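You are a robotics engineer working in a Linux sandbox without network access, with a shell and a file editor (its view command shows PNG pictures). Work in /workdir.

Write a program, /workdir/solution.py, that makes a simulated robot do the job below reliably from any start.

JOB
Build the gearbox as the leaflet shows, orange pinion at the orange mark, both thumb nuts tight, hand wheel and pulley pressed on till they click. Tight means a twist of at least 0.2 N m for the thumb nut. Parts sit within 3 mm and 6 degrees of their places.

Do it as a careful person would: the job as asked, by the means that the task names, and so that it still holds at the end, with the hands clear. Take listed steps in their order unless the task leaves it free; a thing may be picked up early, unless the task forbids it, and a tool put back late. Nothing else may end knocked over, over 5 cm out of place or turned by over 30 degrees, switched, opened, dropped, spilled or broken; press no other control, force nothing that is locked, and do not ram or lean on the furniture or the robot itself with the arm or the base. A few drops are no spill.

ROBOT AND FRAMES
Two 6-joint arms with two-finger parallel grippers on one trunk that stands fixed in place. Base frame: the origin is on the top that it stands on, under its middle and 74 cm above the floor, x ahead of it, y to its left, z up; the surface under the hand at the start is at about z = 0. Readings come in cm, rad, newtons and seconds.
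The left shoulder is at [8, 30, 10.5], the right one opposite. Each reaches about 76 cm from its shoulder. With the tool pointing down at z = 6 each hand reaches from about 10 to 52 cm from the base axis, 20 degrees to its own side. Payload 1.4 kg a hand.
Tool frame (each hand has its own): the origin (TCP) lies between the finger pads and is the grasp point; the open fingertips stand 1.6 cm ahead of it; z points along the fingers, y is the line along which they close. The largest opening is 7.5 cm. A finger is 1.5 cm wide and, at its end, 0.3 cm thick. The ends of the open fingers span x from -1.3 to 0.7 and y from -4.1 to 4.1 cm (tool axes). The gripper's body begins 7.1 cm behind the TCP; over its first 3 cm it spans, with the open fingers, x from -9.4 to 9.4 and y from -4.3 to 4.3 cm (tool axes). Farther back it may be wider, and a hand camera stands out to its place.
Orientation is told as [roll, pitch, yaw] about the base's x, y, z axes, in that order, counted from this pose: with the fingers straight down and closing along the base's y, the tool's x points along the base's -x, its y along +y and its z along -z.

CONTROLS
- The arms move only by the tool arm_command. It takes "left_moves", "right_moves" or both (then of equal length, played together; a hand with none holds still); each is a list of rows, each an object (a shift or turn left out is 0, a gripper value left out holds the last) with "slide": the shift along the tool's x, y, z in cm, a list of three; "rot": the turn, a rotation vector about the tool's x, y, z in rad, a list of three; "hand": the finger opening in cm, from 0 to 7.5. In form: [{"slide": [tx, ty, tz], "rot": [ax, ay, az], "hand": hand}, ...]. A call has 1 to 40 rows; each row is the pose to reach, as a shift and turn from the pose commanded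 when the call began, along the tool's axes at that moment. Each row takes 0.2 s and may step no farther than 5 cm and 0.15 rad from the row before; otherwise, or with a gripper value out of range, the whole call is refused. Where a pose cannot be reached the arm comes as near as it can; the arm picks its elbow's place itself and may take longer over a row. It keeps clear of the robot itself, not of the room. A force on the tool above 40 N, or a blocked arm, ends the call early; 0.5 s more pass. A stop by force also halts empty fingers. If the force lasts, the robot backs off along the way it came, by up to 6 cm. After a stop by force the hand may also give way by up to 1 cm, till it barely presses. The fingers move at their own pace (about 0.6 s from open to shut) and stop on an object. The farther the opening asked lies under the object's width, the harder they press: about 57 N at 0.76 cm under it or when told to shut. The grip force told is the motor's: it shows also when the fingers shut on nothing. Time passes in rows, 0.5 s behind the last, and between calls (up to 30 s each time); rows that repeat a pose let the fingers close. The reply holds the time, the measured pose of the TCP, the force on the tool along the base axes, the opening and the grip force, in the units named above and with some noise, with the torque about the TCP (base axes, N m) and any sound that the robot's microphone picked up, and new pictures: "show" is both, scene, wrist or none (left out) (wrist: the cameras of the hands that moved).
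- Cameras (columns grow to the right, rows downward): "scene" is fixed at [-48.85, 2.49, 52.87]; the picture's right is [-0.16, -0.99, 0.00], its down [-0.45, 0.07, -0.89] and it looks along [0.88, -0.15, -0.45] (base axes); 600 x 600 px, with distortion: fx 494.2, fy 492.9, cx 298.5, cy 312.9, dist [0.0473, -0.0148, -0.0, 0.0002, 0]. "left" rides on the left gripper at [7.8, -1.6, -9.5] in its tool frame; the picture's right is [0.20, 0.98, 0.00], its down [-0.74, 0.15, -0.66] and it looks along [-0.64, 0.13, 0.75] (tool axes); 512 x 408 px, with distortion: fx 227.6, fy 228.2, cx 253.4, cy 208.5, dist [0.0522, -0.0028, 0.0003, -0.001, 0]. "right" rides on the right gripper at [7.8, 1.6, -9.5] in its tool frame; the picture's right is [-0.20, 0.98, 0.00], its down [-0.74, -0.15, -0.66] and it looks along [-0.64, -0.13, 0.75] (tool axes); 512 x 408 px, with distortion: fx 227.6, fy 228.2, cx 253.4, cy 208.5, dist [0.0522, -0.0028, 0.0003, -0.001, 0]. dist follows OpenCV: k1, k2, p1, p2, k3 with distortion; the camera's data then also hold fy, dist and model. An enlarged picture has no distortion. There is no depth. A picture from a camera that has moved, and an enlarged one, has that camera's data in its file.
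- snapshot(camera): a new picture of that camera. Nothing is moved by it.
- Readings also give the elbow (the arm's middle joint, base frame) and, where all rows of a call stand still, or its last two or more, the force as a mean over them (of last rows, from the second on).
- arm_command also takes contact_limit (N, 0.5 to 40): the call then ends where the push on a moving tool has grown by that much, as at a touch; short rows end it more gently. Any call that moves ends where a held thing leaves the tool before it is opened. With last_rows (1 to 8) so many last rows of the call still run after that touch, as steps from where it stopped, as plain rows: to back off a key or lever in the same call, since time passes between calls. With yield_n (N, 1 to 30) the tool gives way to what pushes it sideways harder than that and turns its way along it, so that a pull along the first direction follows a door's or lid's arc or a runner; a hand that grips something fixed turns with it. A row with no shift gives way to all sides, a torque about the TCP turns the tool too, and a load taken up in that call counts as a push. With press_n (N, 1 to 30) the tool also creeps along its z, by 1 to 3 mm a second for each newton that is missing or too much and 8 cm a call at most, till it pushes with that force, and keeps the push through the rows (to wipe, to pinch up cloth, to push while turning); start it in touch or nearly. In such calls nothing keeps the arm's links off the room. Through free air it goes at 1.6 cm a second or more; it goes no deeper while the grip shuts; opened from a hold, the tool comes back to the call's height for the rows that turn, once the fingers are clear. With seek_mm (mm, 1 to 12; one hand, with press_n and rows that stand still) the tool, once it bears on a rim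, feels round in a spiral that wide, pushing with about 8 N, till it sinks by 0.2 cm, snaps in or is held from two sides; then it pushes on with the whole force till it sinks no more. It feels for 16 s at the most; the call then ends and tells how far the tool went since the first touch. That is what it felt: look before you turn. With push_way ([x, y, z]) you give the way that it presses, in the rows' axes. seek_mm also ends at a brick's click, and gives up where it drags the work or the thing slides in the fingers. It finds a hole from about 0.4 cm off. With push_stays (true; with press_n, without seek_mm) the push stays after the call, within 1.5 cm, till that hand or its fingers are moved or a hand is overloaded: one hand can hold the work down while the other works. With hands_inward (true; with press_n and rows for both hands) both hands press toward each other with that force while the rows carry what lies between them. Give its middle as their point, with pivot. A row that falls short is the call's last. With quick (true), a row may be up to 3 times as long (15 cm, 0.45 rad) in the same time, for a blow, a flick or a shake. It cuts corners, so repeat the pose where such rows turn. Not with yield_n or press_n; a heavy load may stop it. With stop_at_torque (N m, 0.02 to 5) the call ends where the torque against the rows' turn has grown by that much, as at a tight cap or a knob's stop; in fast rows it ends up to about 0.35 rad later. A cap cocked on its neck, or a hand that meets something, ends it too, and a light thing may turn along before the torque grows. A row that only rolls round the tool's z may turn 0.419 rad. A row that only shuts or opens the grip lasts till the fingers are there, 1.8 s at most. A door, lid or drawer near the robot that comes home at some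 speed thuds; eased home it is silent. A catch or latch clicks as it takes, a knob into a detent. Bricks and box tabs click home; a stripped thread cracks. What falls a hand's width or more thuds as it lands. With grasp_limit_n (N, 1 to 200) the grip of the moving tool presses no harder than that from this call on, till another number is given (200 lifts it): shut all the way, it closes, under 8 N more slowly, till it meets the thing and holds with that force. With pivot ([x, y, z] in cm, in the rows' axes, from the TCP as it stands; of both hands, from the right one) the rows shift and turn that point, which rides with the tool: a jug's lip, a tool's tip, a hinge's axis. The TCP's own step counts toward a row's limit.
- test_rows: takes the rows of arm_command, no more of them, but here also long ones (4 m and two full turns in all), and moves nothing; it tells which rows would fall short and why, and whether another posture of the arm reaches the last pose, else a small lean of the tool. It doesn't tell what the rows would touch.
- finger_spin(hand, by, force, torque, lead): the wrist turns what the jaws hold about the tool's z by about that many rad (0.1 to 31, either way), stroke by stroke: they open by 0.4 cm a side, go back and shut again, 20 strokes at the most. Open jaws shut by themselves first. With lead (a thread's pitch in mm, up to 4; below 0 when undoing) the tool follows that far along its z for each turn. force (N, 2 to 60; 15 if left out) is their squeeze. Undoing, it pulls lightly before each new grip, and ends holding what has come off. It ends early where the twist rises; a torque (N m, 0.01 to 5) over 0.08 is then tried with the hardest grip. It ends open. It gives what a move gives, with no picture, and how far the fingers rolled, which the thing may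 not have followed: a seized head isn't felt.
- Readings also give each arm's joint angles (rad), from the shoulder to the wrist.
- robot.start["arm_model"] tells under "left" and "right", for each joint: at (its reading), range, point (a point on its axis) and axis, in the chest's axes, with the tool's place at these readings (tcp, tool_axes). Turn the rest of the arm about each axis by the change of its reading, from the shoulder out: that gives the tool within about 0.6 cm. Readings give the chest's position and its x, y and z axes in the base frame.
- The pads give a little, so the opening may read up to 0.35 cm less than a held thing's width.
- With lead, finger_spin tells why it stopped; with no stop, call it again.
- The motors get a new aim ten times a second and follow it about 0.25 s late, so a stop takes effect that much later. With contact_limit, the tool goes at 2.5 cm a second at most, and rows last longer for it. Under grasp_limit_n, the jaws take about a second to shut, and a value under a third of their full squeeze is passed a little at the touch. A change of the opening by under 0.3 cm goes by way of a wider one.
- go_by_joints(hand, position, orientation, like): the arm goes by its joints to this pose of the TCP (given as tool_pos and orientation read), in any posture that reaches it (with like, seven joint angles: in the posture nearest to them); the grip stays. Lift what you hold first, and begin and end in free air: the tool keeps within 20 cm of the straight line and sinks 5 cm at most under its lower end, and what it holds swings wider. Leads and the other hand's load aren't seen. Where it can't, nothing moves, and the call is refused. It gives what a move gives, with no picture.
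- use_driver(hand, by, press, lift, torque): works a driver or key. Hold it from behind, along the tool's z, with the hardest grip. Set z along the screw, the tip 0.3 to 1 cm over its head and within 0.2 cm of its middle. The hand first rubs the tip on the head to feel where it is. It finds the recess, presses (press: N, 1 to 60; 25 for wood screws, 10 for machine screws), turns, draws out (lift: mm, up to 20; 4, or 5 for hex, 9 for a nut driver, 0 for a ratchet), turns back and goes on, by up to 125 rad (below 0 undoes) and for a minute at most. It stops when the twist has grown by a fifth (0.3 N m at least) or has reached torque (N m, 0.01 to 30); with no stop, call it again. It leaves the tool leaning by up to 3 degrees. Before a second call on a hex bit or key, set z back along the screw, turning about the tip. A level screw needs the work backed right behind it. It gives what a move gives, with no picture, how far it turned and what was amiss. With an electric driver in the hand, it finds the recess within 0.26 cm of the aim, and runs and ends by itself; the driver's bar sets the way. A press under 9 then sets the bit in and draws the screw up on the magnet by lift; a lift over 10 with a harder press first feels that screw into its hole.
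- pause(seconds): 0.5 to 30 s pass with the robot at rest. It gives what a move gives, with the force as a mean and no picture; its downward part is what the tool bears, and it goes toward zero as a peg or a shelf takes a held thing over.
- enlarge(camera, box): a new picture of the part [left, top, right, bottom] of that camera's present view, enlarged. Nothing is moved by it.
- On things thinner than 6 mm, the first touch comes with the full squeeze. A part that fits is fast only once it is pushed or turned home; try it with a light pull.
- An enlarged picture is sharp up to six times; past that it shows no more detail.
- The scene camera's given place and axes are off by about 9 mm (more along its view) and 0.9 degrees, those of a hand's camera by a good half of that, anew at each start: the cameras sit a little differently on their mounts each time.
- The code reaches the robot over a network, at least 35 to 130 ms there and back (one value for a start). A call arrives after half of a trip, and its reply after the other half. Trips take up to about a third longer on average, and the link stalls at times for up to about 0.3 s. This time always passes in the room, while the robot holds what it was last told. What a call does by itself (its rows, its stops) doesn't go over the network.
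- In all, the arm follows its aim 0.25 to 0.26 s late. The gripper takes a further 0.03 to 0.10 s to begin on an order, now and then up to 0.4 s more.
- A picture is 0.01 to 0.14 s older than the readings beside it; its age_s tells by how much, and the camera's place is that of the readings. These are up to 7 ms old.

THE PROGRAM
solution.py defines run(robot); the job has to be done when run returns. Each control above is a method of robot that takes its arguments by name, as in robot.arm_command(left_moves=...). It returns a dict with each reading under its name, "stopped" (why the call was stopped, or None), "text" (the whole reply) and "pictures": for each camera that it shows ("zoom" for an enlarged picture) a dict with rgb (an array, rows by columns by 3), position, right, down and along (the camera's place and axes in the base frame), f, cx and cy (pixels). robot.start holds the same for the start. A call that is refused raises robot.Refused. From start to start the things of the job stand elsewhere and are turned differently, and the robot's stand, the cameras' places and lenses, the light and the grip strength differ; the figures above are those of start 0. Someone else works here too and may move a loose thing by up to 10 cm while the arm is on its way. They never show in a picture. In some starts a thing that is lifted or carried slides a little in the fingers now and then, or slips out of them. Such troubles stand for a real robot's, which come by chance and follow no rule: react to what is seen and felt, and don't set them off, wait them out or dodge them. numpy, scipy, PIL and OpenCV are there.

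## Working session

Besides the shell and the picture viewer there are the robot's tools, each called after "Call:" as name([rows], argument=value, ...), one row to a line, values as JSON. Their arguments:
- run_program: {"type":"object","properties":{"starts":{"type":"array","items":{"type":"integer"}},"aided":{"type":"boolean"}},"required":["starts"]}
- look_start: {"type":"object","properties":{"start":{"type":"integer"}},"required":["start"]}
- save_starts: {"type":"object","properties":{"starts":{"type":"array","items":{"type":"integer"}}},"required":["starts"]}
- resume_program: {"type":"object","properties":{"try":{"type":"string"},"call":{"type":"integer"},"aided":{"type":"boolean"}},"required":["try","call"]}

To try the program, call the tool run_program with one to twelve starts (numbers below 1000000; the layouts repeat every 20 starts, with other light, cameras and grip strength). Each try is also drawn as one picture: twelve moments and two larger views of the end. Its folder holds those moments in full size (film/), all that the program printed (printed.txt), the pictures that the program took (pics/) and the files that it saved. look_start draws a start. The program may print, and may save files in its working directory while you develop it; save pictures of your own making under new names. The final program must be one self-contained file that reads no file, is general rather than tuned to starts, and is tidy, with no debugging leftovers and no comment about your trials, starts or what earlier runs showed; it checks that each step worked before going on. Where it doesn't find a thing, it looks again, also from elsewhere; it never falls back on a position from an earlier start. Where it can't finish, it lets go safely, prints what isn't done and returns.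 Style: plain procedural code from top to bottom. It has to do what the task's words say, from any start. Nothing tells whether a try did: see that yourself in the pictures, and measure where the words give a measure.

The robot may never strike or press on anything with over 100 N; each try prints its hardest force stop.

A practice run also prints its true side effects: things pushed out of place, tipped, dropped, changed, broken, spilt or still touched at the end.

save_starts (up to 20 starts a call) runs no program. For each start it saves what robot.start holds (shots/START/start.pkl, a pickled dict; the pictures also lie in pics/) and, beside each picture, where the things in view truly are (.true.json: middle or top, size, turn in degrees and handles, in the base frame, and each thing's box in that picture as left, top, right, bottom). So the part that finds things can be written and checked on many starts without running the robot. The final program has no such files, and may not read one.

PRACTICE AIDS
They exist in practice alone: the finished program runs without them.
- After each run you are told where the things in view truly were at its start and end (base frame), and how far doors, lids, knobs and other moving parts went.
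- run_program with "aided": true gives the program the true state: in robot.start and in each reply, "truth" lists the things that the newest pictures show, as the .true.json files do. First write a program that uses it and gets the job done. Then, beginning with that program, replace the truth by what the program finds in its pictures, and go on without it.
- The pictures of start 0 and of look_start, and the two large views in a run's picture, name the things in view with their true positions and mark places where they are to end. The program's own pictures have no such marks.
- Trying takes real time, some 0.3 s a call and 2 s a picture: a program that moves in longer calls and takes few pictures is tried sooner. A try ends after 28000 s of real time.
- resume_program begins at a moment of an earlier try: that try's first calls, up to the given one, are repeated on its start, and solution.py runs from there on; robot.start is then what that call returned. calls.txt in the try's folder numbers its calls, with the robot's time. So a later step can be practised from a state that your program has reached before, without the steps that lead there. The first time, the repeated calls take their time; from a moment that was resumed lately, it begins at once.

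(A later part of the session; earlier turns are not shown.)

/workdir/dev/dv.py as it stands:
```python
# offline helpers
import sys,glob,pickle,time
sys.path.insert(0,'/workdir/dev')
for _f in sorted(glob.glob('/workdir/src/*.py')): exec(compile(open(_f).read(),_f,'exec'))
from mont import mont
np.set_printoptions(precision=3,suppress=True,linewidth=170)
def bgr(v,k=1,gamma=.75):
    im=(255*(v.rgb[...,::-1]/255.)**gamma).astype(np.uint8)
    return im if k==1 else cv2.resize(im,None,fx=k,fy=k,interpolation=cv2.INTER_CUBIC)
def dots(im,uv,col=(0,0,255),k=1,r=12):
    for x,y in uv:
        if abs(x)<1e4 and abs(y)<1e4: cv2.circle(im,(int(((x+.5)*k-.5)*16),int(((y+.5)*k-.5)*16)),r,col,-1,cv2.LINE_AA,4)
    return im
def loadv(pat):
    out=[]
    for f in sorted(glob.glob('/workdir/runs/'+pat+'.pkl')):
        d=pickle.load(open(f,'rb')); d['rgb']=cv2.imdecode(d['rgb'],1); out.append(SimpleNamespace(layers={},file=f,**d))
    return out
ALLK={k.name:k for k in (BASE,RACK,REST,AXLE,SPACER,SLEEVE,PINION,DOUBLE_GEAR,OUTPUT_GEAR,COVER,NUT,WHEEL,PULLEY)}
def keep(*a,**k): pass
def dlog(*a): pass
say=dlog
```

```bash
cd /workdir && cat src/80_building.py
```

```text
# ------------------------------------------------------------------------------------- building
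# A seat is a part's place on the base: x along the base, z of its foot, and the z of the mouth,
# where its foot first meets the hole or the post that takes it.

RELAY_COST = 3.0
NUT_START = 6.7


def make_seat(kind, x, z, mouth, label):
    return SimpleNamespace(kind=kind, x=x, z=z, mouth=mouth, label=label, thing=None, home=False, done=False)


def leaflet_steps():
    first, second, third, fourth = AXLE_X
    return ([make_seat(AXLE, x, 0.4, BUSHING_TOP, "axle %d" % (k + 1)) for k, x in enumerate(AXLE_X)]
            + [make_seat(SPACER, third, 1.8, AXLE_TOP, "spacer on axle 3"),
               make_seat(SPACER, fourth, 1.8, AXLE_TOP, "lower spacer on axle 4"),
               make_seat(SPACER, fourth, 3.0, AXLE_TOP, "upper spacer on axle 4"),
               make_seat(PINION, first, 1.8, AXLE_TOP, "pinion"),
               make_seat(DOUBLE_GEAR, second, 1.8, AXLE_TOP, "double gear on axle 2"),
               make_seat(DOUBLE_GEAR, third, 3.0, AXLE_TOP, "double gear on axle 3"),
               make_seat(SPACER, second, 4.2, AXLE_TOP, "spacer on axle 2"),
               make_seat(OUTPUT_GEAR, fourth, 4.2, AXLE_TOP, "output gear")]
            + [make_seat(SLEEVE, x, PLATE_TOP, STUD_TOP, "sleeve %d" % (k + 1)) for k, x in enumerate(STUD_X)]
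            + [make_seat(COVER, 0.0, COVER_FOOT, STUD_TOP, "cover")]
            + [make_seat(NUT, x, COVER_TOP, STUD_TOP, "thumb nut %d" % (k + 1)) for k, x in enumerate(STUD_X)]
            + [make_seat(PULLEY, fourth, 6.2, STUD_TOP, "pulley"), make_seat(WHEEL, first, 6.2, STUD_TOP, "hand wheel")])


def seat_pose(seat, z=None):
    return world.base.pose @ pose((seat.x, 0, seat.z if z is None else z))


def seat_station(seat):
    z = NUT_START if seat.kind is NUT else seat.z
    return station(seat.kind, seat_pose(seat, z), seat.mouth + 0.6 - z)


def fetch(seat):
    """Picks up a part for the seat, by way of the table if another grip or the other arm suits it much better."""
    for _ in range(3):
        if not things_of(seat.kind, "loose"):
            search(things_of(seat.kind, "lost"))
        pairs = sorted(((arm, thing) for arm in world.arms for thing in things_of(seat.kind, "loose")),
                       key=lambda pair: abs(length((pair[1].pose - pair[0].stand)[:2, 3]) - 30))
        best, goal, relay = SimpleNamespace(cost=np.inf, tool=None), seat_station(seat), None
        for arm, thing in pairs:
            plan = best_grip(arm, thing, [station(thing.kind, thing.pose), goal], best.cost)
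            best = best if plan.tool is None else plan
        for taker in world.arms if best.cost > RELAY_COST else ():
            last = best_grip(taker, pairs[0][1], [goal], best.cost - RELAY_COST)
            for giver, thing in pairs if last.tool is not None else ():
                first = best_grip(giver, thing, [station(thing.kind, thing.pose)], best.cost - RELAY_COST - last.cost)
                for stop in resting_places(thing, (giver, taker)) if first.tool is not None else ():
                    cost = RELAY_COST + first.cost + last.cost + sum(
                        stop.weight * best_posture(plan.arm, thing, plan.grip, stop)[0] for plan in (first, last))
                    if cost < best.cost:
                        best, relay = SimpleNamespace(**{**vars(first), "cost": cost}), stop
        if best.tool is None:
            raise GiveUp("no hand can bring a " + seat.kind.name + " to its place")
        pick(best)
        if relay is None:
            return best.arm
        put_down(best.arm, [relay])
    raise Trouble("the " + seat.kind.name + " was handed about in vain")


def measure_base(view, search=0.5):
    """Notes the base's pose as this picture shows it. Raises Trouble if it is not there."""
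    held = [(view.arm.held.kind.shape, view.tool @ view.arm.grip)] if view.arm.held else []
    result = base_in_view(view, level(world.base.pose), (0.004, 0.004, 0.01, 0.3, 0.3, 0.08), search, held)
    dlog("  base found %.2f/%d" % (result.found, result.points), "moved mm", (result.pose - world.base.pose)[:3, 3] * 10, "turned %.2f" % (wrap(heading(result.pose) - heading(world.base.pose)) / DEG))  #D
    if result.found > 0.35:
        move_with(world.base, result.pose)
    elif result.points > 60:
        world.base.state = "lost"
        raise Trouble("the base is not where it was")


def look_at_seat(arm, seat, search=0.5):
    """Measures the held part and its seat in one picture. Gives the pose of the seat's mouth."""
    points = np.vstack([carry(foot_now(arm), seat.kind.hull), [seat_pose(seat, z)[:3, 3] for z in (seat.mouth, PLATE_TOP)]])
    view = look(arm, points, 1.8 + 2 * search)
    keep(view, "seat " + seat.label, base=world.base.pose, grip=arm.grip, kind=seat.kind.name, x=seat.x, things=[(t.kind.name, t.pose) for t in standing_things()])  #D
    measure_held(arm, view)
    if seat.kind is not COVER or search > 0.5:
        measure_base(view, search)
    mouth = seat_pose(seat, seat.mouth)
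    if seat.mouth == AXLE_TOP:
        axles = [thing for thing in things_of(AXLE, "built") if length((thing.pose - mouth)[:2, 3]) < 1]
        others = occluders(axles, mouth[:3, 3]) + [(seat.kind.shape, view.tool @ arm.grip)]
        result = fit(view, AXLE.shape, seat_pose(seat, 0.4), (0.012, 0.012, 1e-3, 0.03, 0.03, 0.03), 0.15, others)
        dlog("  axle found %.2f/%d" % (result.found, result.points), "tip off mm", (carry(result.pose, (0, 0, 5.6)) - mouth[:3, 3]) * 10)  #D
        if result.found > 0.3:
            mouth[:3, 3] = carry(result.pose, (0, 0, AXLE.height))
    return mouth


def height_over(arm, seat):
    return (foot_now(arm) - seat_pose(seat))[2, 3]


def sinks(arm, mouth, depth):
    """Lowers the held part gently to a depth below the mouth. Tells whether it has gone there."""
    slide_to(arm, over(arm, mouth, -depth), 0.16, touching=True)
    dlog("  entered mm", (foot_now(arm) - mouth)[:3, 3] * 10, "F", world.last[arm.side + "_wrist_force"])  #D
    return (foot_now(arm) - mouth)[2, 3] < 0.4 - depth


def enter(arm, seat):
    """Steers the held part over its seat and lowers it till its hole or its post has taken it."""
    stop = seat_station(seat)
    _, tool = best_posture(arm, arm.held, arm.grip, stop)
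    if tool is None:
        put_down(arm, resting_places(arm.held, [arm]))
        raise Trouble("the seat is out of reach with this grip")
    world.attempted = (arm, tool)
    lookout = tool
    if seat.kind is COVER:
        lookout = min((tool @ pose((0, y, 0)) for y in (-6, 6)), key=lambda T: abs(length((T - arm.stand)[:2, 3]) - 30))
    travel(arm, raised(arm, lookout, tool[2, 3] + stop.rise + 2.2))
    mouth = look_at_seat(arm, seat, 1.0)
    travel(arm, raised(arm, over(arm, mouth, 0.8, tool), 0))
    for nearer, aside in ((0, 0), (0.13, 0), (-0.13, 0), (0, 0.12), (0, -0.12), (0.26, 0), (-0.26, 0)):
        settle(arm, over(arm, mouth, 0.5))
        mouth = look_at_seat(arm, seat)
        toward = (tool_now(arm) @ camera_in_tool(arm) - mouth)[:3, 3] * (1, 1, 0)
        toward /= length(toward)
        aim = shifted(mouth, nearer * toward + aside * np.cross((0, 0, 1), toward))
        for _ in range(3):
            miss = foot_now(arm) - aim
            dlog("  hover miss mm", miss[:3, 3] * 10, "tilt", miss[:2, 2] / DEG)  #D
            if length(miss[:2, 3]) < 0.06 and length(miss[:2, 2]) < 1.5 * DEG:
                break
            settle(arm, over(arm, aim, 0.5))
        if all(sinks(arm, aim, depth) for depth in ((0.85, 1.4) if seat.kind is AXLE else (0.85,))):
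            return
        keep(look(arm, [mouth[:3, 3]], 4), "blocked")  #D
        slide_to(arm, over(arm, aim, 0.7), 0.5)
    raise Trouble("the " + seat.kind.name + " does not go in")


def push_down(arm, seat):
    """Lowers the held part by stages till it sticks or sits. Gives its height over the seat."""
    goal = np.inf
    while goal > -0.35 and height_over(arm, seat) < goal + 0.5:
        goal = max(-0.35, min(goal, height_over(arm, seat)) - 1.4)
        slide_to(arm, over(arm, seat_pose(seat), goal), 0.3, touching=True)
    dlog("  home mm", (foot_now(arm) - seat_pose(seat))[:3, 3] * 10, "F", world.last[arm.side + "_wrist_force"])  #D
    return height_over(arm, seat)


def work_home(arm, seat):
    """Pushes the held part down to its seat, and wiggles it where it sticks."""
    height = push_down(arm, seat)
    for size in (1.0, 1.3, 1.6):
        if height < 0.22:
            return
        middle = over(arm, seat_pose(seat), height - 0.45) @ arm.grip
        twist = 0.0 if seat.kind is COVER else 0.14
        poses = [middle @ upright(0.12 * size * np.cos(a), 0.12 * size * np.sin(a), 0, twist * size * np.sin(a / 2))
                 for a in np.linspace(0, 4 * np.pi, 21)]
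        path = [joints_for(arm, T @ inverse(arm.grip), -0.05) for T in poses + [middle]]
        if all(joints is not None for joints in path):
            unstopped(follow(arm, path, touching=True))
        height = push_down(arm, seat)


def press_on(arm, seat):
    """Presses the held wheel or pulley down till it clicks."""
    home = over(arm, seat_pose(seat), 0)
    for beyond in np.arange(0.3, 1.9, 0.25):
        path = [joints_for(arm, shifted(home, (0, 0, -depth)), -0.05) for depth in (beyond - 0.12, beyond)]
        if any(joints is None for joints in path):
            break
        unstopped(follow(arm, path, touching=True))
        dlog("  press mm", (foot_now(arm) - seat_pose(seat))[:3, 3] * 10, "F", world.last[arm.side + "_wrist_force"], world.heard)  #D
        if "snap" in world.heard or "click" in world.heard:
            seat.home = True
            break


def measure_seated(arm, thing, margin=2.0, search=0.6):
    """Notes how high a part sits on its post. Tells whether the picture shows that."""
    seat = next(seat for seat in world.seats if seat.thing is thing)
    view = look(arm, np.vstack([carry(thing.pose, thing.kind.hull), seat_pose(seat, PLATE_TOP)[:3, 3]]), margin + 1)
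    keep(view, "seated " + seat.label, base=world.base.pose, kind=seat.kind.name, guess=thing.pose, things=[(t.kind.name, t.pose) for t in standing_things()])  #D
    measure_base(view)
    others, play = ([], 0.2) if seat.z > COVER_FOOT else (occluders([thing], thing.pose[:3, 3]), 0.04)
    results = []
    for z in {round(z, 1) for z in (seat.z, (inverse(world.base.pose) @ thing.pose)[2, 3])}:
        guess = seat_pose(seat, z) @ upright(0, 0, 0, wrap(heading(thing.pose) - heading(world.base.pose)))
        results.append(fit_part(view, thing.kind, guess, (0.01, 0.01, 0.004, play, play, 0.5), search, others))
    best = max(results, key=lambda result: result.found)
    dlog("  seated", seat.label, "found %.2f/%d" % (best.found, best.points), "off mm", (inverse(seat_pose(seat)) @ best.pose)[:3, 3] * 10)  #D
    if best.found > 0.3:
        thing.pose = best.pose
    return best.found > 0.3


def seated_height(seat):
    return (inverse(seat_pose(seat)) @ seat.thing.pose)[2, 3]


def take_hold(seat):
    """Grips a part that sits on its post."""
    thing, best = seat.thing, SimpleNamespace(cost=np.inf, tool=None)
    for arm in world.arms:
        plan = best_grip(arm, thing, [station(seat.kind, thing.pose, STUD_TOP - seat.z)], best.cost)
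        best = best if plan.tool is None else plan
    if best.tool is None:
        raise GiveUp("no hand can get at the " + seat.label)
    reach_for(best, measure_seated)
    shut_on(best.arm, thing)
    return best.arm


def seat_part(arm, seat):
    """Brings the held part home on its post, lets it go and looks whether it sits."""
    if seat.kind in (WHEEL, PULLEY):
        press_on(arm, seat)
    elif seat.kind is not NUT:
        work_home(arm, seat)
    felt = height_over(arm, seat)
    let_go(arm, world.base, max(seat.mouth + 0.6, seat.z + seat.kind.height + 0.8 - seat.kind.low) - seat.z - felt)
    seat.thing.pose = seat_pose(seat, seat.z + max(felt, 0)) @ upright(0, 0, 0, wrap(heading(seat.thing.pose) - heading(world.base.pose)))
    measure_seated(arm, seat.thing)
    if seat.kind not in (WHEEL, PULLEY):
        seat.home = seated_height(seat) < (1.1 if seat.kind is NUT else 0.25) or felt < 0.12
    if not seat.home:
        raise Trouble("the " + seat.label + " is not home")
    if seat.kind is not NUT:
        seat.thing.pose = level(seat.thing.pose, seat.z)
        seat.thing.pose[:3, 3] = seat_pose(seat)[:3, 3]


# ------------------------------------------------------------------------------------- screwing
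# The wrist's torque reading includes the joints' friction, so it is taken against a stroke made
# with open fingers.

STROKE_STEP, FIRM_TWIST, TIGHT_TWIST = 0.1, 0.17, 0.4
LEAD = 0.125 / (2 * np.pi)


def nut_strokes(arm, seat, lean):
    """The longest clockwise run of turns about the nut through which the hand can hold it."""
    grip, runs = grip_of(NUT, lean), [[]]
    hand, columns = hand_balls(arm, opening(NUT, 1.0), False), all_columns([seat.thing])
    for spin in np.arange(4 * np.pi, 0, -STROKE_STEP):
        tool = upright(*seat_pose(seat)[:3, 3], spin) @ inverse(grip)
        low, high = (joints_for(arm, shifted(tool, (0, 0, z)), 0.05) for z in (0, 1.5))
        if low is not None and high is not None and low[2] > -1.0 and room_at(arm, low, hand, columns)[0] > 0.25:
            runs[-1].append(spin)
        elif runs[-1]:
            runs.append([])
    longest = max(runs, key=len)
    spins = longest[max(0, (len(longest) - 31) // 2):][:31]
    worth = len(spins) - (lean / (6 * DEG)) ** 2 - 6 * sum(arm is other for other, _ in world.failures)
    return SimpleNamespace(arm=arm, thing=seat.thing, grip=grip, spins=spins, worth=worth if len(spins) > 6 else -np.inf)


def turn_through(arm, nut, grip, spins, rest):
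    """Turns the hand about the nut. Gives the twist that it reads at the end."""
    path = [joints_for(arm, upright(*nut.pose[:3, 3], spin) @ inverse(grip), -0.1) for spin in spins]
    if any(joints is None for joints in path):
        raise Trouble("a pose is out of reach")
    return unstopped(follow(arm, path, rest=rest, touching=arm.held is nut))[arm.side + "_wrist_torque"][2]


def screw_stroke(plan, idle):
    """One stroke with the nut in the fingers, about the axis that they feel. Gives the last turn and the twist there."""
    arm, nut, spins = plan.arm, plan.thing, plan.spins
    settle(arm, upright(*nut.pose[:3, 3], spins[0]) @ inverse(plan.grip))
    shut_on(arm, nut)
    spin, twist, grip = spins[0], 0.0, pose(arm.grip[:3, 3] * (1, 0, 1), plan.grip[:3, :3])
    nut.pose = tool_now(arm) @ grip
    while spin > spins[-1] + 0.05 and twist < TIGHT_TWIST:
        steps = np.maximum(spin - STROKE_STEP * (np.arange(1, 4) if twist < FIRM_TWIST else np.array([0.7])), spins[-1])
        nut.pose[2, 3] -= LEAD * (spin - steps[-1])
        spin = steps[-1]
        twist = turn_through(arm, nut, grip, steps, 2) - np.interp(spin, *idle)
        world.twists.append(twist); world.drags.append(np.r_[(tool_now(arm) @ grip - nut.pose)[:3, 3] * 10, world.last[arm.side + "_wrist_force"]])  #D
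        nut.pose[:2, 3] += 0.5 * (tool_now(arm) @ grip - nut.pose)[:2, 3]
        if not holding(arm):
            raise Trouble("the thumb nut slipped out")
    relax(arm)
    nut.state, arm.held = "built", None
    set_fingers(arm, opening(NUT, 1.0))
    return spin, twist


def screw_down(seat):
    """Turns the nut down its stud, stroke by stroke, till it is tight on the cover."""
    plans = [nut_strokes(arm, seat, lean * DEG) for arm in world.arms for lean in (0, 8, -8, 16, 24)]
    plan = max(plans, key=lambda plan: plan.worth)
    if plan.worth == -np.inf:
        raise GiveUp("no hand can turn the " + seat.label)
    arm, nut, spins = plan.arm, seat.thing, plan.spins
    plan.tool = upright(*nut.pose[:3, 3], spins[0]) @ inverse(plan.grip)
    dlog("screw", arm.side, len(plan.spins), "lean %.0f" % (np.arccos(-plan.grip[2, 2]) / DEG))  #D
    reach_for(plan, measure_seated)
    idle = [(spins[:mark + 3][-1], turn_through(arm, nut, plan.grip, spins[mark:mark + 3], 2)) for mark in range(1, len(spins), 3)]
    idle, spin, turned_by = np.transpose(idle[::-1]), spins[-1], 0.0
    dlog("  idle", idle[1][::-1])  #D
    while turned_by < 60:
        turn_through(arm, nut, plan.grip, np.linspace(spin, spins[0], int((spins[0] - spin) / 0.125) + 2), 1)
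        if not measure_seated(arm, nut, 0.8, 0.4):
            raise Trouble("the " + seat.label + " is not to be seen on its stud")
        world.twists, world.drags = [], []  #D
        spin, twist = screw_stroke(plan, idle)
        turned_by += spins[0] - spin
        dlog("  stroke %.1f" % turned_by, np.array(world.twists), "drag", np.abs(world.drags).max(0), "mean", np.mean(world.drags, 0))  #D
        if twist >= TIGHT_TWIST:
            lift(arm, 2.5)
            if measure_seated(arm, nut) and seated_height(seat) > 0.25:
                raise Trouble("the " + seat.label + " binds above the cover")
            return
    raise Trouble("the " + seat.label + " does not get tight")


# -------------------------------------------------------------------------------------- the job

def recover():
    """After trouble: notes what has left the fingers, and draws a low hand up."""
    if world.attempted:
        world.failures.append(world.attempted)
    for arm in world.arms:
        relax(arm)
        thing = arm.held
        if thing and thing.holder is world.base:
            thing.state, arm.held = "built", None
        elif thing and not holding(arm):
            thing.pose, thing.state, arm.held = level(foot_now(arm)), "lost", None
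        if thing and not arm.held or not arm.held and arm.gap < 3.0 and tool_now(arm)[2, 3] < 9:
            set_fingers(arm, opening(thing.kind, 0.8) if thing else arm.gap + 0.6)
        lowest = moved_balls(tool_now(arm), hand_balls(arm, arm.gap))[:, 2].min()
        if lowest < STUD_TOP + 0.8:
            try:
                lift(arm, STUD_TOP + 1 - lowest)
            except Trouble:
                continue


def build(seat):
    """Does one step of the leaflet, and tries again in another way after trouble."""
    world.failures, world.heard = [], ""
    for _ in range(9):
        world.attempted = None
        try:
            if world.base.state == "lost":
                search([world.base])
            if seat.thing is None:
                arm = next((arm for arm in world.arms if arm.held), None) or fetch(seat)
                enter(arm, seat)
                seat.thing, arm.held.holder = arm.held, world.base
                seat_part(arm, seat)
            elif not seat.home:
                seat_part(take_hold(seat), seat)
            if seat.kind is NUT:
                screw_down(seat)
            seat.done = True
            return
        except (Trouble, world.robot.Refused) as trouble:
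            say("!", seat.label + ":", trouble)  #D
            last_trouble = trouble
            recover()
    raise GiveUp(seat.label + ": " + str(last_trouble))


def clear_hands():
    """Sets down what a hand still holds, and draws both arms in."""
    for arm in world.arms:
        for _ in range(3):
            try:
                if arm.held:
                    put_down(arm, resting_places(arm.held, [arm]))
                if tool_now(arm)[2, 3] < 17:
                    swing = max((arm.home[0], arm.q[0]), key=lambda swing: room_at(
                        arm, tucked(arm, swing, 5), hand_balls(arm, arm.gap), all_columns())[0])
                    travel(arm, tucked(arm, swing, 5))
                break
            except (Trouble, world.robot.Refused):
                recover()


def make_thing(kind, T=None, holder=None):
    """A thing is lost, loose, held, built or fixed. Its holder is the base or the rack that it stands in."""
    return SimpleNamespace(kind=kind, pose=np.eye(4) if T is None else T, state="lost", holder=holder, seen=False)


def begin(robot):
    world.robot, world.dice, world.seats = robot, np.random.default_rng(1), leaflet_steps()
    world.robot = Tap(robot)  #D
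    world.arms = [make_arm(side, robot.start) for side in STANDS]
    world.base, world.rack, world.rest, world.cover = (make_thing(kind) for kind in (BASE, RACK, REST, COVER))
    world.things = ([world.base, world.rack, world.rest, world.cover]
                    + [make_thing(AXLE, pose((x, 0, 0.4)), world.rack) for x in RACK_X]
                    + [make_thing(seat.kind) for seat in world.seats if seat.kind in ROUND_PARTS])
    world.boards, world.mistakes, world.failures, world.attempted, world.heard = [], [], [], None, ""


def run(robot):
    begin(robot)
    try:
        survey() if not resumed(robot) else None  #D
        survey()  #C
        for seat in world.seats:
            if seat.done: continue  #D
            save_state(); dlog("==", seat.label, "cpu %.0f" % time.process_time())  #D
            build(seat)
    except (GiveUp, Trouble, robot.Refused) as trouble:
        print("Stopped:", trouble)
    clear_hands()
    undone = [seat.label for seat in world.seats if not seat.done]
    print("Not done: " + ", ".join(undone) if undone else "The gearbox is built.")
    say("cpu %.0f" % time.process_time())  #D
```

```bash
cd /workdir && cat src/65_finding.py src/68_survey.py
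```

```text
# -------------------------------------------------------------------------------------- finding
# Long things are looked for in maps of the table drawn from all pictures, round parts in each
# picture by their colour and outline.

CELL = 0.5
GROUND = np.float32(np.stack(np.meshgrid(np.arange(-30, 95, CELL), np.arange(-85, 85, CELL), 0, indexing="ij"), -1)[:, :, 0])
MAPS = {"table": ("table", 0), "paper": ("paper", 0), "plate": ("plate", PLATE_TOP), "rack": ("grey", RACK.height),
        "resting cover": ("teal", REST.height + COVER.height), "cover": ("teal", COVER_TOP)}
ROUND_PARTS = (SPACER, SLEEVE, PINION, DOUBLE_GEAR, OUTPUT_GEAR, NUT, WHEEL, PULLEY)


def silhouette(view, shapes):
    mask = np.zeros(view.rgb.shape[:2], np.uint8)
    for shape, T in shapes:
        for part in shape.pieces:
            corners = np.clip(project(view, carry(T, part.corners)), -2000, 2000)
            cv2.fillConvexPoly(mask, cv2.convexHull(np.int32(corners * 8)), 1, shift=3)
    return mask


def unhidden(view):
    """The pixels that the robot itself leaves free."""
    if "unhidden" not in view.layers:
        robot = silhouette(view, hand_shapes(view.tool, view.gap))
        robot[np.maximum.accumulate(silhouette(view, [(PALM, view.tool)]), 0) > 0] = 1
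        robot = cv2.dilate(robot, np.ones((3, 3)), iterations=int(view.f / 50))
        for *middle, radius in np.vstack([view.other, [(0, 0, z, 3.5) for z in range(3, 60, 3)]]):
            depth = carry(inverse(view.camera), middle)[2]
            if depth > 8:
                cv2.circle(robot, np.int32(project(view, middle)), int(view.f * radius / depth), 1, -1)
        view.layers["unhidden"] = np.float32(1 - robot)
    return view.layers["unhidden"]


def patch_map(view, colour):
    """The pixels that are of a colour rather than of the table's."""
    if ("patch", colour) not in view.layers:
        alike = likeness(view, colour)
        mask = np.uint8(alike > np.maximum(0.35, likeness(view, "table")))
        view.layers["patch", colour] = cv2.morphologyEx(mask, cv2.MORPH_CLOSE, np.ones((3, 3))) * unhidden(view)
    return view.layers["patch", colour]


def match_part(view, kind, T):
    """How well a part at a pose explains the patch of its colour in a picture, from 0 to 1."""
    pixels = project(view, carry(T, kind.hull))
    rim = int(np.ceil(0.7 * view.f / length(T[:3, 3] - view.camera[:3, 3]))) + 1
    if in_picture(view, pixels, 0).mean() < 0.8:
        return 0.0
    low, high = np.maximum(np.int32(pixels.min(0)) - 2 * rim, 0), np.int32(pixels.max(0)) + 2 * rim
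    window = np.s_[low[1]:high[1], low[0]:high[0]]
    inside, free = silhouette(view, [(kind.shape, T)])[window], unhidden(view)[window] > 0
    edge, around = (cv2.dilate(inside, np.ones((3, 3)), iterations=steps) for steps in (1, rim + 1))
    alike, around = patch_map(view, kind.colour)[window], (around > edge) & free
    if (inside * free).sum() <= 0.6 * inside.sum() or not around.any():
        return 0.0
    filled = (alike * inside).sum() / ((inside * free).sum() + alike[around].sum())
    return filled * min(1.0, 0.3 + likeness(view, "table")[window][around].mean())


def spot_parts(view, kind):
    """The score and the place of each patch in a picture that may be a standing part of a kind."""
    found = []
    for _, middle, stats in blobs(patch_map(view, kind.colour), 12)[0]:
        T = pose(on_level(view, middle, 0.3 * kind.height) * (1, 1, 0))
        distance = length(T[:3, 3] - view.camera[:3, 3])
        expected = cv2.contourArea(cv2.convexHull(np.float32(project(view, carry(T, kind.hull)))))
        if distance > 85 or not 0.3 < stats[cv2.CC_STAT_AREA] / (expected + 1) < 2.2:
            continue
        rows, columns = np.nonzero(silhouette(view, [(kind.shape, T)]))
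        if len(rows):
            T = shifted(T, np.subtract(*on_level(view, [middle, (columns.mean(), rows.mean())], 0.3 * kind.height)))
            found.append(SimpleNamespace(score=match_part(view, kind, T), place=T[:3, 3], distance=distance, kind=kind))
    return [spot for spot in found if spot.score > 0.3]


def scan(views, kinds=()):
    """Maps of how much the table's cells look like each colour at its level, and the spotted parts."""
    sums, weights = ({name: np.zeros(GROUND.shape[:2], np.float32) for name in MAPS} for _ in range(2))
    spots = []
    for view in views:
        place_view(view)
        for name, (colour, z) in MAPS.items():
            local = cv2.transform(GROUND, (inverse(view.camera) @ pose((0, 0, z)))[:3])
            pixels = np.float32(view.f * local[..., :2] / np.maximum(local[..., 2:], 0.5) + view.centre)
            weight = cv2.remap(unhidden(view), pixels, None, cv2.INTER_NEAREST) * 1e3 / np.einsum("ijk,ijk->ij", local, local)
            sums[name] += weight * cv2.remap(likeness(view, colour), pixels, None, cv2.INTER_LINEAR)
            weights[name] += weight
        spots += [spot for kind in kinds for spot in spot_parts(view, kind)]
        view.layers = {}
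    return {name: sums[name] / (weights[name] + 0.1) for name in MAPS}, spots


def best_boxes(boxes, period, count=1):
    """The scores and poses at which boxes (map, weight, x, y, half length, half width) gather the most."""
    size, middle, found = 400, np.array(GROUND.shape[1::-1]) / 2, []
    for yaw in np.arange(0, period, 2.5 * DEG):
        turn, total = rot((0, 0, -yaw))[:2, :2], 0
        for image, weight, x, y, half_x, half_y in boxes:
            warp = np.c_[turn, middle + turn @ (np.array([y, x]) / CELL - size / 2)]
            turned_map = cv2.warpAffine(image, warp, (size, size), flags=cv2.WARP_INVERSE_MAP | cv2.INTER_LINEAR)
            total = total + weight * cv2.blur(turned_map, (int(half_y / CELL) * 2 + 1, int(half_x / CELL) * 2 + 1))
        for _ in range(count):
            _, score, _, spot = cv2.minMaxLoc(total)
            cv2.circle(total, spot, int(30 / CELL), -9, -1)
            y, x = (middle + turn @ (np.array(spot) - size / 2)) * CELL + GROUND[0, 0, 1::-1]
            found.append((score, upright(x, y, 0, yaw)))
    chosen = []
    for score, T in sorted(found, key=lambda entry: -entry[0]):
        if all(length((T - other)[:2, 3]) > 30 for _, other in chosen):
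            chosen.append((score, T))
    return chosen[:count]


def outside(columns, margin):
    """The table's cells that are clear of these columns."""
    cells = np.c_[GROUND.reshape(-1, 3), np.zeros(GROUND.size // 3)]
    return np.all([column_gaps(cells, column[None] + (0, 0, 0, 0, 0, 99, 0))[:, 0] > margin for column in columns], 0).reshape(GROUND.shape[:2])


def note_boards(maps):
    """Notes the leaflets, which lean back from a straight foot on the table, and the wall behind them."""
    table = maps["table"]
    paper = (maps["paper"] - table) * outside(all_columns(), 1.0)
    found = best_boxes([(paper, 0.7, 0, 2.5, 20.5, 2), (paper, 0.6, 0, 8, 20.5, 3.5), (table, 1.5, 0, -1.5, 21, 1),
                        (table, 0.6, 23, 2, 1.5, 2), (table, 0.6, -23, 2, 1.5, 2)], 2 * np.pi, 3)
    dlog("leaflets", [(round(s, 2), T[:2, 3], round(heading(T) / DEG)) for s, T in found])  #D
    first = found[0][1]
    in_line = [T for _, T in found if abs(carry(inverse(first), T[:3, 3])[1]) < 7 and abs(wrap(heading(T) - heading(first))) < 0.2]
    world.boards = [SimpleNamespace(pose=T, half=21.5, lean=25 * DEG, height=27.0) for T in in_line]
    world.boards.append(SimpleNamespace(pose=first @ pose((0, 18, 0)), half=200.0, lean=0.0, height=200.0))


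def things_of(kind, state):
    return [thing for thing in world.things if thing.kind is kind and thing.state == state]


def move_with(holder, T):
    """Notes a new pose of the base or the rack, and so of the parts that it holds."""
    change = T @ inverse(holder.pose)
    for thing in world.things:
        if thing is holder or thing.holder is holder:
            thing.pose = from_twist(to_twist(change @ thing.pose))


def level(T, z=0.0):
    return upright(T[0, 3], T[1, 3], z, heading(T))


def turned_like(T, other):
    """The pose, or the same turned end for end, whichever heads more as the other does."""
    return T @ upright(0, 0, 0, np.pi * (abs(wrap(heading(T) - heading(other))) > np.pi / 2))


def nearness(T, reach):
    """A map that is 1 within reach of a place and fades beyond."""
    return np.float32(np.clip(1.5 - np.linalg.norm(GROUND - T[:3, 3], axis=2) / (2 * reach), 0, 1))


def note_rack(maps):
    grey = (maps["rack"] - 0.15 * maps["paper"]) * outside(all_columns(), 0.5)
    found = best_boxes([(grey, 1.6, 0, 0, 7, 1.5), (grey, -0.6, 0, 0, 9, 3.5), (maps["table"], 0.5, 0, 0, 11, 5.5),
                        (nearness(world.base.pose, 30), 0.4, 0, 0, 1, 1)], np.pi, 2)
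    dlog("rack", [(round(s, 2), T[:2, 3], round(heading(T) / DEG)) for s, T in found])  #D
    score, T = found[0]
    if score > 1.4:
        move_with(world.rack, turned_like(T, world.rack.pose))
        for thing in world.things:
            if thing is world.rack or thing.holder is world.rack:
                thing.state = "fixed" if thing is world.rack else "loose"


def note_cover(maps):
    teal = maps["resting cover"]
    (score, T), = best_boxes([(teal, 2, 0, 0, 11.5, 2.5), (teal, -1, 0, 0, 13.5, 4.5)], np.pi)
    dlog("cover %.2f" % score, T[:2, 3], heading(T) / DEG)  #D
    if score > 0.55:
        if world.rest.state == "lost":
            world.rest.pose, world.rest.state = T, "fixed"
        on_rest = length((T - world.rest.pose)[:2, 3]) < 3
        world.cover.pose, world.cover.state = shifted(T, (0, 0, REST.height * on_rest)), "loose"


def base_in_view(view, guess, slack, search, others=()):
    """The fit of the base, which has the cover for a landmark once that is on."""
    covered, change = all(seat.home for seat in world.seats if seat.kind is COVER), guess @ inverse(world.base.pose)
    built = [(thing.kind.shape, change @ thing.pose) for thing in standing_things([world.cover] * covered) if thing.holder is world.base]
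    return fit(view, COVERED_BASE if covered else BASE.shape, guess, slack, search, built + list(others))


def note_base(maps, view):
    """Finds the base anew, with what is built on it."""
    covered = world.cover.holder is world.base
    boxes = [(maps["plate"] - maps["table"], 1, 0, 0, 12, 3.5), (maps["table"], 1, 0, 0, 14.5, 6.5),
             (maps["cover"], 2.0 * covered, 0, 0, 11.5, 2.5), (nearness(world.base.pose, 12), 1, 0, 0, 1, 1)]
    (_, T), = best_boxes(boxes, np.pi)
    result = base_in_view(view, turned_like(T, world.base.pose), (0.005, 0.005, 0.05, 1, 1, 0.1), 1.5)
    dlog("base anew %.2f/%d" % (result.found, result.points), result.pose[:2, 3], round(heading(result.pose) / DEG))  #D
    if result.found > 0.45 and result.points > 60:
        move_with(world.base, level(result.pose))
        world.base.state = "fixed"


def mistakes_at(kind, place):
    """How often a part of a kind was looked for closely at a place and was not there."""
    return sum(other is kind and length(where - place) < 1.5 for other, where in world.mistakes)


def note_round_parts(spots):
    """Shares the places at which parts were spotted among the lost parts, for the best scores."""
    columns, groups = all_columns(), []
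    for spot in sorted(spots, key=lambda spot: spot.distance / spot.score ** 2):
        ball = np.r_[spot.place, 0][None]
        if column_gaps(ball, columns).min() < 0.3 or board_gap(ball) < 0.5 or mistakes_at(spot.kind, spot.place) > 2:
            continue
        near = [group for group in groups if group[0].kind.colour == spot.kind.colour
                and length(group[0].place - spot.place) < 0.5 + spot.kind.radius * 0.7 + 0.01 * spot.distance]
        if near:
            near[0].append(spot)
        else:
            groups.append([spot])
    wanted = [thing for kind in ROUND_PARTS for thing in things_of(kind, "lost")]
    alike = [[[spot for spot in group if spot.kind is thing.kind] for group in groups] for thing in wanted]
    scores = np.array([[sum(spot.score - 0.1 * mistakes_at(spot.kind, spot.place) for spot in own[:4]) / (len(own[:4]) + 0.25)
                        for own in row] for row in alike])
    for row, column in zip(*linear_sum_assignment(-scores.reshape(len(wanted), len(groups)))):
        dlog("  ", wanted[row].kind.name, "%.2f" % scores[row, column], [spot.place[:2] for spot in alike[row][column][:1]], len(alike[row][column]))  #D
        if scores[row, column] > 0.52:
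            wanted[row].pose, wanted[row].state = pose(alike[row][column][0].place), "loose"


# ------------------------------------------------------------------------------- looking about

def views_from(arm, postures):
    """Wide pictures from those of the postures that the arm can get to."""
    views = []
    for joints in postures:
        try:
            if room_at(arm, joints, hand_balls(arm, WIDEST), all_columns())[0] > 0.8:
                travel(arm, joints, None if arm.held else WIDEST)
                views.append(look(arm))
                keep(views[-1], "wide")  #D
        except Trouble as trouble:
            dlog("  no view:", trouble)  #D
            if arm.held and not holding(arm):
                raise trouble
    return views


def sweep(arm, elbow, first, last):
    """Pictures with the arm drawn in, from one bearing to another, counted outward in degrees."""
    outward = np.sign(STANDS[arm.side][1])
    bearings = np.linspace(first, last, int(np.ceil(abs(last - first) / 34)) + 1)
    return views_from(arm, [tucked(arm, outward * bearing * DEG, elbow) for bearing in bearings])


def home_bearing(arm):
    return np.sign(STANDS[arm.side][1]) * arm.home[0] / DEG


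def views_round(point, count):
    """Wide pictures of a place from unlike postures, by the nearer arm that can see it."""
    for arm in sorted(world.arms, key=lambda arm: abs(length(point - arm.stand[:3, 3]) - 32)):
        choices = list(viewpoints(arm, point, (26, 32), yaws=(0, -35, 35), lowest=10))
        if choices:
            farthest = max(choices, key=lambda joints: length(joints - choices[0]))
            views = views_from(arm, [choices[0], farthest][:count])
            if views:
                return views
    return []


def note_things(views):
    """Notes those of the lost things that the pictures show."""
    maps, spots = scan(views, [kind for kind in ROUND_PARTS if things_of(kind, "lost")])
    if world.base.state == "lost" and views:
        note_base(maps, min(views, key=lambda view: length((view.camera - world.base.pose)[:3, 3])))
    if world.cover.state == "lost":
        note_cover(maps)
    if world.rack.state == "lost":
        note_rack(maps)
    note_round_parts(spots)
    return maps


def search(things):
    """Looks for lost things where they were last, then all over the table, till one of them is found."""
    places = [thing.pose[:3, 3] * (1, 1, 0) for thing in things if thing.seen]
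    places += [None] + [np.array([x, y, 0.0]) for y in (0, 28, -28, 55, -55) for x in (22, 46)]
    for place in places:
        if place is None:
            views = [view for arm in world.arms for elbow, first, last in ((2, -65, 55), (24, 55, -95))
                     for view in sweep(arm, elbow, first, last)]
        else:
            views = views_round(place, 2)
        note_things(views)
        if any(thing.state != "lost" for thing in things):
            return
    raise GiveUp("the " + things[0].kind.name + " is nowhere to be seen")


def survey():
    """Finds the leaflets, the base and the parts, and calibrates the arms."""
    views = []
    for arm in world.arms:
        travel(arm, tucked(arm, arm.home[0], 0), WIDEST)
    for arm in world.arms:
        own = sweep(arm, 0, home_bearing(arm), -65)
        learn_table_colour(arm, own)
        views += own
    note_boards(scan(views)[0])
    for arm in world.arms:
        views += sweep(arm, 25, -95, home_bearing(arm))
    if not calibrate_by(views):
        for arm in world.arms:
            views += sweep(arm, 25, home_bearing(arm) + 25, 60) + sweep(arm, 10, 60, -80)
        if not calibrate_by(views):
            raise GiveUp("the base is nowhere to be seen")
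    note_boards(scan(views)[0])
    for arm in world.arms:
        views += views_from(arm, base_postures(arm))
    calibrate_by(views)
    world.maps = note_things(views)
    note_boards(world.maps)
    for thing in world.things:
        thing.seen = thing.state != "lost"
```

```bash
cd /workdir && cat dev/t_c4.py; cat dev/st.py; cat dev/hook.py; ls runs | tail -15
```

```text
exec(open('t_c3.py').read().split('def groups')[0])
keepm=(y<4.5)
wt=np.where(y==0,4,np.where(y<2.6,1,0.5))*keepm
def groups(p):
    fb=FINGER_BALLS[::3,:3]+(0,1.4,0)
    return {'fing':np.vstack([fb,fb*(1,-1,1)]),
     'rail':np.array([(x,y,p[3]) for x in np.linspace(p[0],p[1],5) for y in np.linspace(-p[2],p[2],5)]),
     'motor':np.array([(-4.4,0,z) for z in (-9,-11,-13,-15,-17)])}
def table(p):
    D={}
    for g,B in groups(p).items():
        P=np.einsum('nij,kj->nki',TT[:,:3,:3],B)+TT[:,None,:3,3]
        for nm,(a,b) in segs.items(): D[g,nm]=segd(P,a,b).min(1)
    return D
def loss(D,gr,br):
    G=np.min([D[k]-gr[k[0]]-br[k[1]] for k in D],0)
    return (wt*np.where(y==0,np.log1p(np.exp(-2*G)),np.log1p(np.exp(2*G)).clip(0,2))).mean(),G
from scipy.optimize import minimize
def unpack(v): return v[:4],dict(fing=0,rail=v[4],motor=v[5]),dict(zip(segs,v[6:]))
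def f(v):
    p,gr,br=unpack(v); return loss(table(p),gr,br)[0]+2e-4*((v-v0)**2).sum()
v0=np.r_[-7,-1,4,-7,1,4,5,4,4,5,5,4,5,3,2.]
r=minimize(f,v0,method='Powell',options=dict(maxfev=2500,xtol=.05,ftol=1e-3)); p,gr,br=unpack(r.x); print(r.fun,p,{k:round(v,1) for k,v in {**gr,**br}.items()})
D=table(p); G=loss(D,gr,br)[1]
for lo,hi in zip((-9,-2,-1,-.5,0,.5,1,2),(-2,-1,-.5,0,.5,1,2,99)):
    m=(G>=lo)&(G<hi)&keepm; print(lo,hi,m.sum(),'ok',(y[m]==0).sum())
for k in D: print(k,'least ok %.1f %.1f'%tuple(np.sort(D[k][y==0])[[0,3]]),end=' | ')
# offline: load a saved state
from dv import *
import os
_src=open('/workdir/dev/hook.py').read(); exec(_src[_src.index('_KINDS='):_src.index('def resumed')])
def state(f): load_state('/workdir/runs/'+f+'.pkl')
# ---- dev only
import pickle, time, os, sys
np.set_printoptions(precision=2,suppress=True,linewidth=200)
_n=[0]; _calls=[0]; _t=[0]
def say(*a): print('[%d %.0fs]'%(_calls[0],_t[0]),*a,flush=True)
def dlog(*a): print('[%d %.0fs]'%(_calls[0],_t[0]),*a,file=open('dlog.txt','a'))
class Tap:
    def __init__(s,r): s.r=r; s.Refused=r.Refused; s.start=r.start
    def __getattr__(s,name):
        f=getattr(s.r,name)
        def g(**k):
            r=f(**k); _calls[0]+=1; _t[0]=r.get('time',_t[0]); world.last=r
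            odd=[l for l in r.get('text','').split('\n') if l.strip() and not l.startswith(('stops so far','left_','right_','time','chest','left joints','right joints'))]
            if odd and name!='enlarge': dlog('   !!',odd)
            if r.get('truth'): world.truth=r['truth']
            return r
        return g
def keep(view,tag,**extra):
    """saves a view with its calibration for offline work"""
    os.makedirs('v',exist_ok=True); d={k:v for k,v in vars(view).items() if k not in('arm','layers')}
    d['arm']=SimpleNamespace(side=view.arm.side,table=view.arm.table,errors=view.arm.errors.copy(),mount=view.arm.mount,lens=view.arm.lens)
    d.update(extra,tag=tag); _n[0]+=1
    d['rgb']=cv2.imencode('.png',np.uint8(view.rgb))[1]
    pickle.dump(d,open('v/%04d_%s.pkl'%(_n[0],tag.replace(' ','_')),'wb'))
_say=say
def say(*a): _say(*a); dlog(*a)
_KINDS=(BASE,RACK,REST,AXLE,SPACER,SLEEVE,PINION,DOUBLE_GEAR,OUTPUT_GEAR,COVER,NUT,WHEEL,PULLEY)
class _P(pickle.Pickler):
    def persistent_id(s,o):
        for k in _KINDS:
            if o is k: return k.name
class _U(pickle.Unpickler):
    def persistent_load(s,n): return [k for k in _KINDS if k.name==n][0]
def save_state():
    d={k:v for k,v in vars(world).items() if k not in('robot','last','truth','maps')}
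    _P(open('state%d.pkl'%_calls[0],'wb')).dump(d)
    if not os.path.exists('maps.pkl'): pickle.dump({'table':world.maps['table']},open('maps.pkl','wb'))
def load_state(f):
    vars(world).update(_U(open(f,'rb')).load()); world.maps=pickle.load(open(os.path.dirname(f)+'/maps.pkl','rb'))
def resumed(robot):
    if robot.start['time']<1: return False
    f=open('/workdir/dev/resume.txt').read().strip(); load_state('/workdir/runs/'+f); _calls[0]=int(f.split('state')[1][:-4]); note_readings(robot.start); return True
_make_arm=make_arm
def make_arm(side,start): return _make_arm(side,start) if start['time']<1 else None
def note_follow(arm,way,touching):
    print(_calls[0],arm.side[0]=='l' and 1 or 0,int(touching),*np.round(np.r_[np.concatenate(world.before),arm.q,way,arm.aim],5),file=open('moves.txt','a'))
_load_state=load_state
def load_state(f):
    _load_state(f)
    for t in world.things:
        l,_,r=np.linalg.svd(t.pose[:3,:3]); t.pose=pose(t.pose[:3,3],l@r)
019_start62
020_start60
021_start60
022_start63
022_start64
022_start65
022_start66
022_start67
022_start68
022_start69
022_start70
023_start68
024_start68
025_start4
026_start4
```

```bash
cd /workdir && cat dev/t_c3.py; sed -n 1,147p src/10_geometry.py
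```

```text
from dv import *
import re
S=[]
ql,out=pickle.load(open('../runs/025_start4/tests.pkl','rb'))
def tuck(s): return np.array([s*DEG,-21*DEG,18*DEG,-10*DEG,0,0])
for T,q,d,c,t in out:
    m=re.search(r'short by ([\d.]+) cm',t)
    if 'every row' in t: S.append(('right',T,q,ql,3.0,0))
    elif 'meet' in t and 'no clear' in t and m and float(m.group(1))<6: S.append(('right',T,q,ql,3.0,float(m.group(1))))
for tag,side,p,lean,yaw,T,t in pickle.load(open('../runs/026_start4/tests.pkl','rb')):
    q=backward(pose(STANDS[side]),T); qo=tuck({'left at 60':60,'left at 130':130,'own':0}[tag])
    m=re.search(r'row 2: ([^;]*); short by ([\d.]+)',t)
    if 'every row' in t: S.append((side,T,q,qo,2.6,0))
    elif m and 'meet' in m.group(1) and 'no clear' in t and float(m.group(2))<6: S.append((side,T,q,qo,2.6,float(m.group(2))))
y=np.array([s[5] for s in S]); print(len(S),(y==0).sum())
# body points: per sample
def segd(P,a,b):
    d=b-a; t=np.clip(((P-a[:,None])*d[:,None]).sum(-1)/(d*d).sum(-1)[:,None],0,1); return np.linalg.norm(P-a[:,None]-t[...,None]*d[:,None],axis=-1)
TT=np.array([s[1] for s in S]); gap=np.array([s[4] for s in S])
own=[link_poses(pose(STANDS[s[0]]),s[2]) for s in S]; oth=[link_poses(pose(STANDS['left' if s[0]=='right' else 'right']),s[3]) for s in S]
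def pts(L,k,p): return np.array([carry(l[k],p) for l in L])
segs={}
for nm,L in (('own',own),('oth',oth)):
    segs[nm+'base']=(pts(L,0,(0,0,0)),pts(L,0,(0,0,5)))
    segs[nm+'sh']=(pts(L,0,(2,-2.5,10.5)),pts(L,0,(2,2.5,10.5)))
    segs[nm+'up']=(pts(L,1,(2,0,10.5)),pts(L,1,(2,0,36.9)))
Z=np.zeros((len(S),3)); segs['pole0']=(Z-(0,0,3),Z+(0,0,1)); segs['pole1']=(Z,Z+(0,0,8)); segs['mast']=(Z,Z+(0,0,60))
def groups(p):
    fb=FINGER_BALLS[::3,:3]+(0,1.4,0)
    return {'fing':np.vstack([fb,fb*(1,-1,1)]),
     'rail':np.array([(x,y,p[3]) for x in np.linspace(p[0],p[1],5) for y in np.linspace(-p[2],p[2],5)]),
     'motor':np.array([(-4.4,0,z) for z in (-9,-11,-13,-15,-17)])}
def table(p):
    D={}
    for g,B in groups(p).items():
        P=np.einsum('nij,kj->nki',TT[:,:3,:3],B)+TT[:,None,:3,3]
        for nm,(a,b) in segs.items(): D[g,nm]=segd(P,a,b).min(1)
    return D
def loss(D,gr,br):
    G=np.min([D[k]-gr[k[0]]-br[k[1]] for k in D],0)
    return np.where(y==0,np.log1p(np.exp(-2*G)).clip(0,4),np.log1p(np.exp(2*G)).clip(0,4)).mean(),G
p=[-8,0,4,-6]; gr={'fing':0,'rail':1,'motor':3}; br={k:5. for k in segs}; br['mast']=3; br['pole1']=3.5
D=table(p); best=loss(D,gr,br)[0]
for it in range(14):
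    st=0.5 if it<9 else .25
    for d in (gr,br):
        for k in d:
            if k=='fing': continue
            for s in (st,-st):
                d[k]+=s; l=loss(D,gr,br)[0]
                if l<best-1e-5: best=l; break
                d[k]-=s
    for k in range(4):
        for s in (st,-st):
            p[k]+=s; D2=table(p); l=loss(D2,gr,br)[0]
            if l<best-1e-5: best=l; D=D2; break
            p[k]-=s
print(best,p,gr,br); G=loss(D,gr,br)[1]
for lo,hi in zip((-9,-2,-1,-.5,0,.5,1,2),(-2,-1,-.5,0,.5,1,2,99)):
    m=(G>=lo)&(G<hi); print(lo,hi,m.sum(),'ok',(y[m]==0).sum())
for i in np.flatnonzero((G>1)&(y>0)): print(S[i][0],TT[i][:3,3],S[i][2]/DEG,y[i],G[i].round(1))
"""Builds the printed gearbox as its leaflet shows.

The hand cameras find the parts and calibrate the arms on the gearbox base. Every part is measured
on the table and again in the fingers, steered over its place by eye, set in by feel and checked.
Lengths are in cm, angles in rad, poses are 4 x 4 matrices.
"""
from itertools import takewhile
from types import SimpleNamespace

import cv2
import numpy as np
from scipy.optimize import least_squares, linear_sum_assignment
from scipy.spatial import ConvexHull

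cv2.setNumThreads(1)
DEG = np.pi / 180


class Trouble(Exception):
    """A step did not work, and may be tried again."""


class GiveUp(Exception):
    """The job cannot go on."""


# ---------------------------------------------------------------------------------------- poses

def rot(vector):
    return cv2.Rodrigues(np.asarray(vector, float).reshape(3))[0]


def rotvec(matrix):
    return cv2.Rodrigues(np.ascontiguousarray(matrix))[0].ravel()


def pose(place=(0, 0, 0), turn=None):
    T = np.eye(4)
    T[:3, 3] = place
    if turn is not None:
        T[:3, :3] = turn
    return T


def upright(x, y, z=0.0, yaw=0.0):
    return pose((x, y, z), rot((0, 0, yaw)))


def inverse(T):
    return pose(-T[:3, :3].T @ T[:3, 3], T[:3, :3].T)


def carry(T, points):
    return np.asarray(points, float) @ T[:3, :3].T + T[:3, 3]


def from_twist(twist):
    return pose(twist[3:], rot(twist[:3]))


def to_twist(T):
    return np.r_[rotvec(T[:3, :3]), T[:3, 3]]


def shifted(T, by):
    return pose(T[:3, 3] + by, T[:3, :3])


def heading(T):
    return np.arctan2(T[1, 0], T[0, 0])


def wrap(angle, period=2 * np.pi):
    return (angle + period / 2) % period - period / 2


def length(vector):
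    return float(np.linalg.norm(vector))


# ----------------------------------------------------------------------------------- kinematics
# Joint angles count from the posture with the upper arm upright and the fingers straight down.

JOINT_AXES = np.array([[0, 0, 1], [0, 1, 0], [0, 1, 0], [0, 1, 0], [-1, 0, 0], [0, 0, -1.0]])
JOINT_POINTS = np.array([[0, 0, 0], [2, 0, 10.5], [2, 0, 36.9], [26.5, 0, 42.9], [26.5, 0, 35.5], [26.5, 0, 35.5]])
JOINT_LOW = np.array([-2.5, -1.0, -1.2, -3.0, -1.3, -2.0])
JOINT_HIGH = np.array([2.5, 1.9, 1.35, -0.075, 1.3, 2.0])
DOWN = np.diag([-1.0, 1.0, -1.0])
TOOL_AT_ZERO = pose((22.1, 0, 18.87), DOWN)
WRIST_IN_TOOL = np.array([-4.4, 0, -16.63])
LINK_MASSES = ((1, (2, 0, 23.7), 1.5), (2, (14, 0, 42), 1.0), (3, (29, 0, 38), 0.5), (5, (26.5, 0, 28), 1.1))
STANDS = {"left": np.array([6.0, 30.0, 0.0]), "right": np.array([6.0, -30.0, 0.0])}


def link_poses(stand, q):
    T, links = stand, []
    for axis, point, angle in zip(JOINT_AXES, JOINT_POINTS, q):
        turn = rot(axis * angle)
        T = T @ pose(point - turn @ point, turn)
        links.append(T)
    return links


def forward(stand, q):
    return link_poses(stand, q)[-1] @ TOOL_AT_ZERO


def joint_lines(links):
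    axes = np.array([T[:3, :3] @ axis for T, axis in zip(links, JOINT_AXES)])
    return axes, np.array([carry(T, point) for T, point in zip(links, JOINT_POINTS)])


def backward(stand, T):
    """The joint angles for a tool pose, or None beyond the arm's length."""
    T = inverse(stand) @ T
    wrist = carry(T, WRIST_IN_TOOL)
    swing = np.arctan2(wrist[1], wrist[0])
    M = rot((0, 0, -swing)) @ T[:3, :3] @ DOWN
    pitch, roll, spin = np.arctan2(M[0, 2], M[2, 2]), np.arcsin(np.clip(M[1, 2], -1, 1)), -np.arctan2(M[1, 0], M[1, 1])
    out, up = np.hypot(wrist[0], wrist[1]) + 7.4 * np.sin(pitch) - 2, wrist[2] + 7.4 * np.cos(pitch) - 10.5
    upper, lower = 26.4, np.hypot(24.5, 6)
    cosine = (out * out + up * up - upper * upper - lower * lower) / (2 * upper * lower)
    if abs(cosine) > 1:
        return None
    bend = np.arccos(cosine)
    shoulder = np.arctan2(out, up) - np.arctan2(lower * np.sin(bend), upper + lower * cosine)
    elbow = bend - np.arctan2(24.5, 6)
    return np.array([swing, shoulder, elbow, pitch - shoulder - elbow, roll, spin])


def within_limits(q, margin=0.0):
    return q is not None and bool(np.all(q > JOINT_LOW + margin) and np.all(q < JOINT_HIGH - margin))


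def weight_torques(q):
    links = link_poses(np.eye(4), q)
    axes, points = joint_lines(links)
    torques = np.zeros(6)
    for link, centre, mass in LINK_MASSES:
        lever = carry(links[link], centre) - points[:link + 1]
        torques[:link + 1] += 0.0981 * mass * (axes[:link + 1, 1] * lever[:, 0] - axes[:link + 1, 0] * lever[:, 1])
    return torques


def tool_turn(yaw, lean=0.0, roll=0.0):
    """Fingers down, the camera behind them as seen along yaw, the tips swung ahead by lean."""
    return rot((0, 0, yaw)) @ rot((0, -lean, 0)) @ rot((roll, 0, 0)) @ DOWN
```

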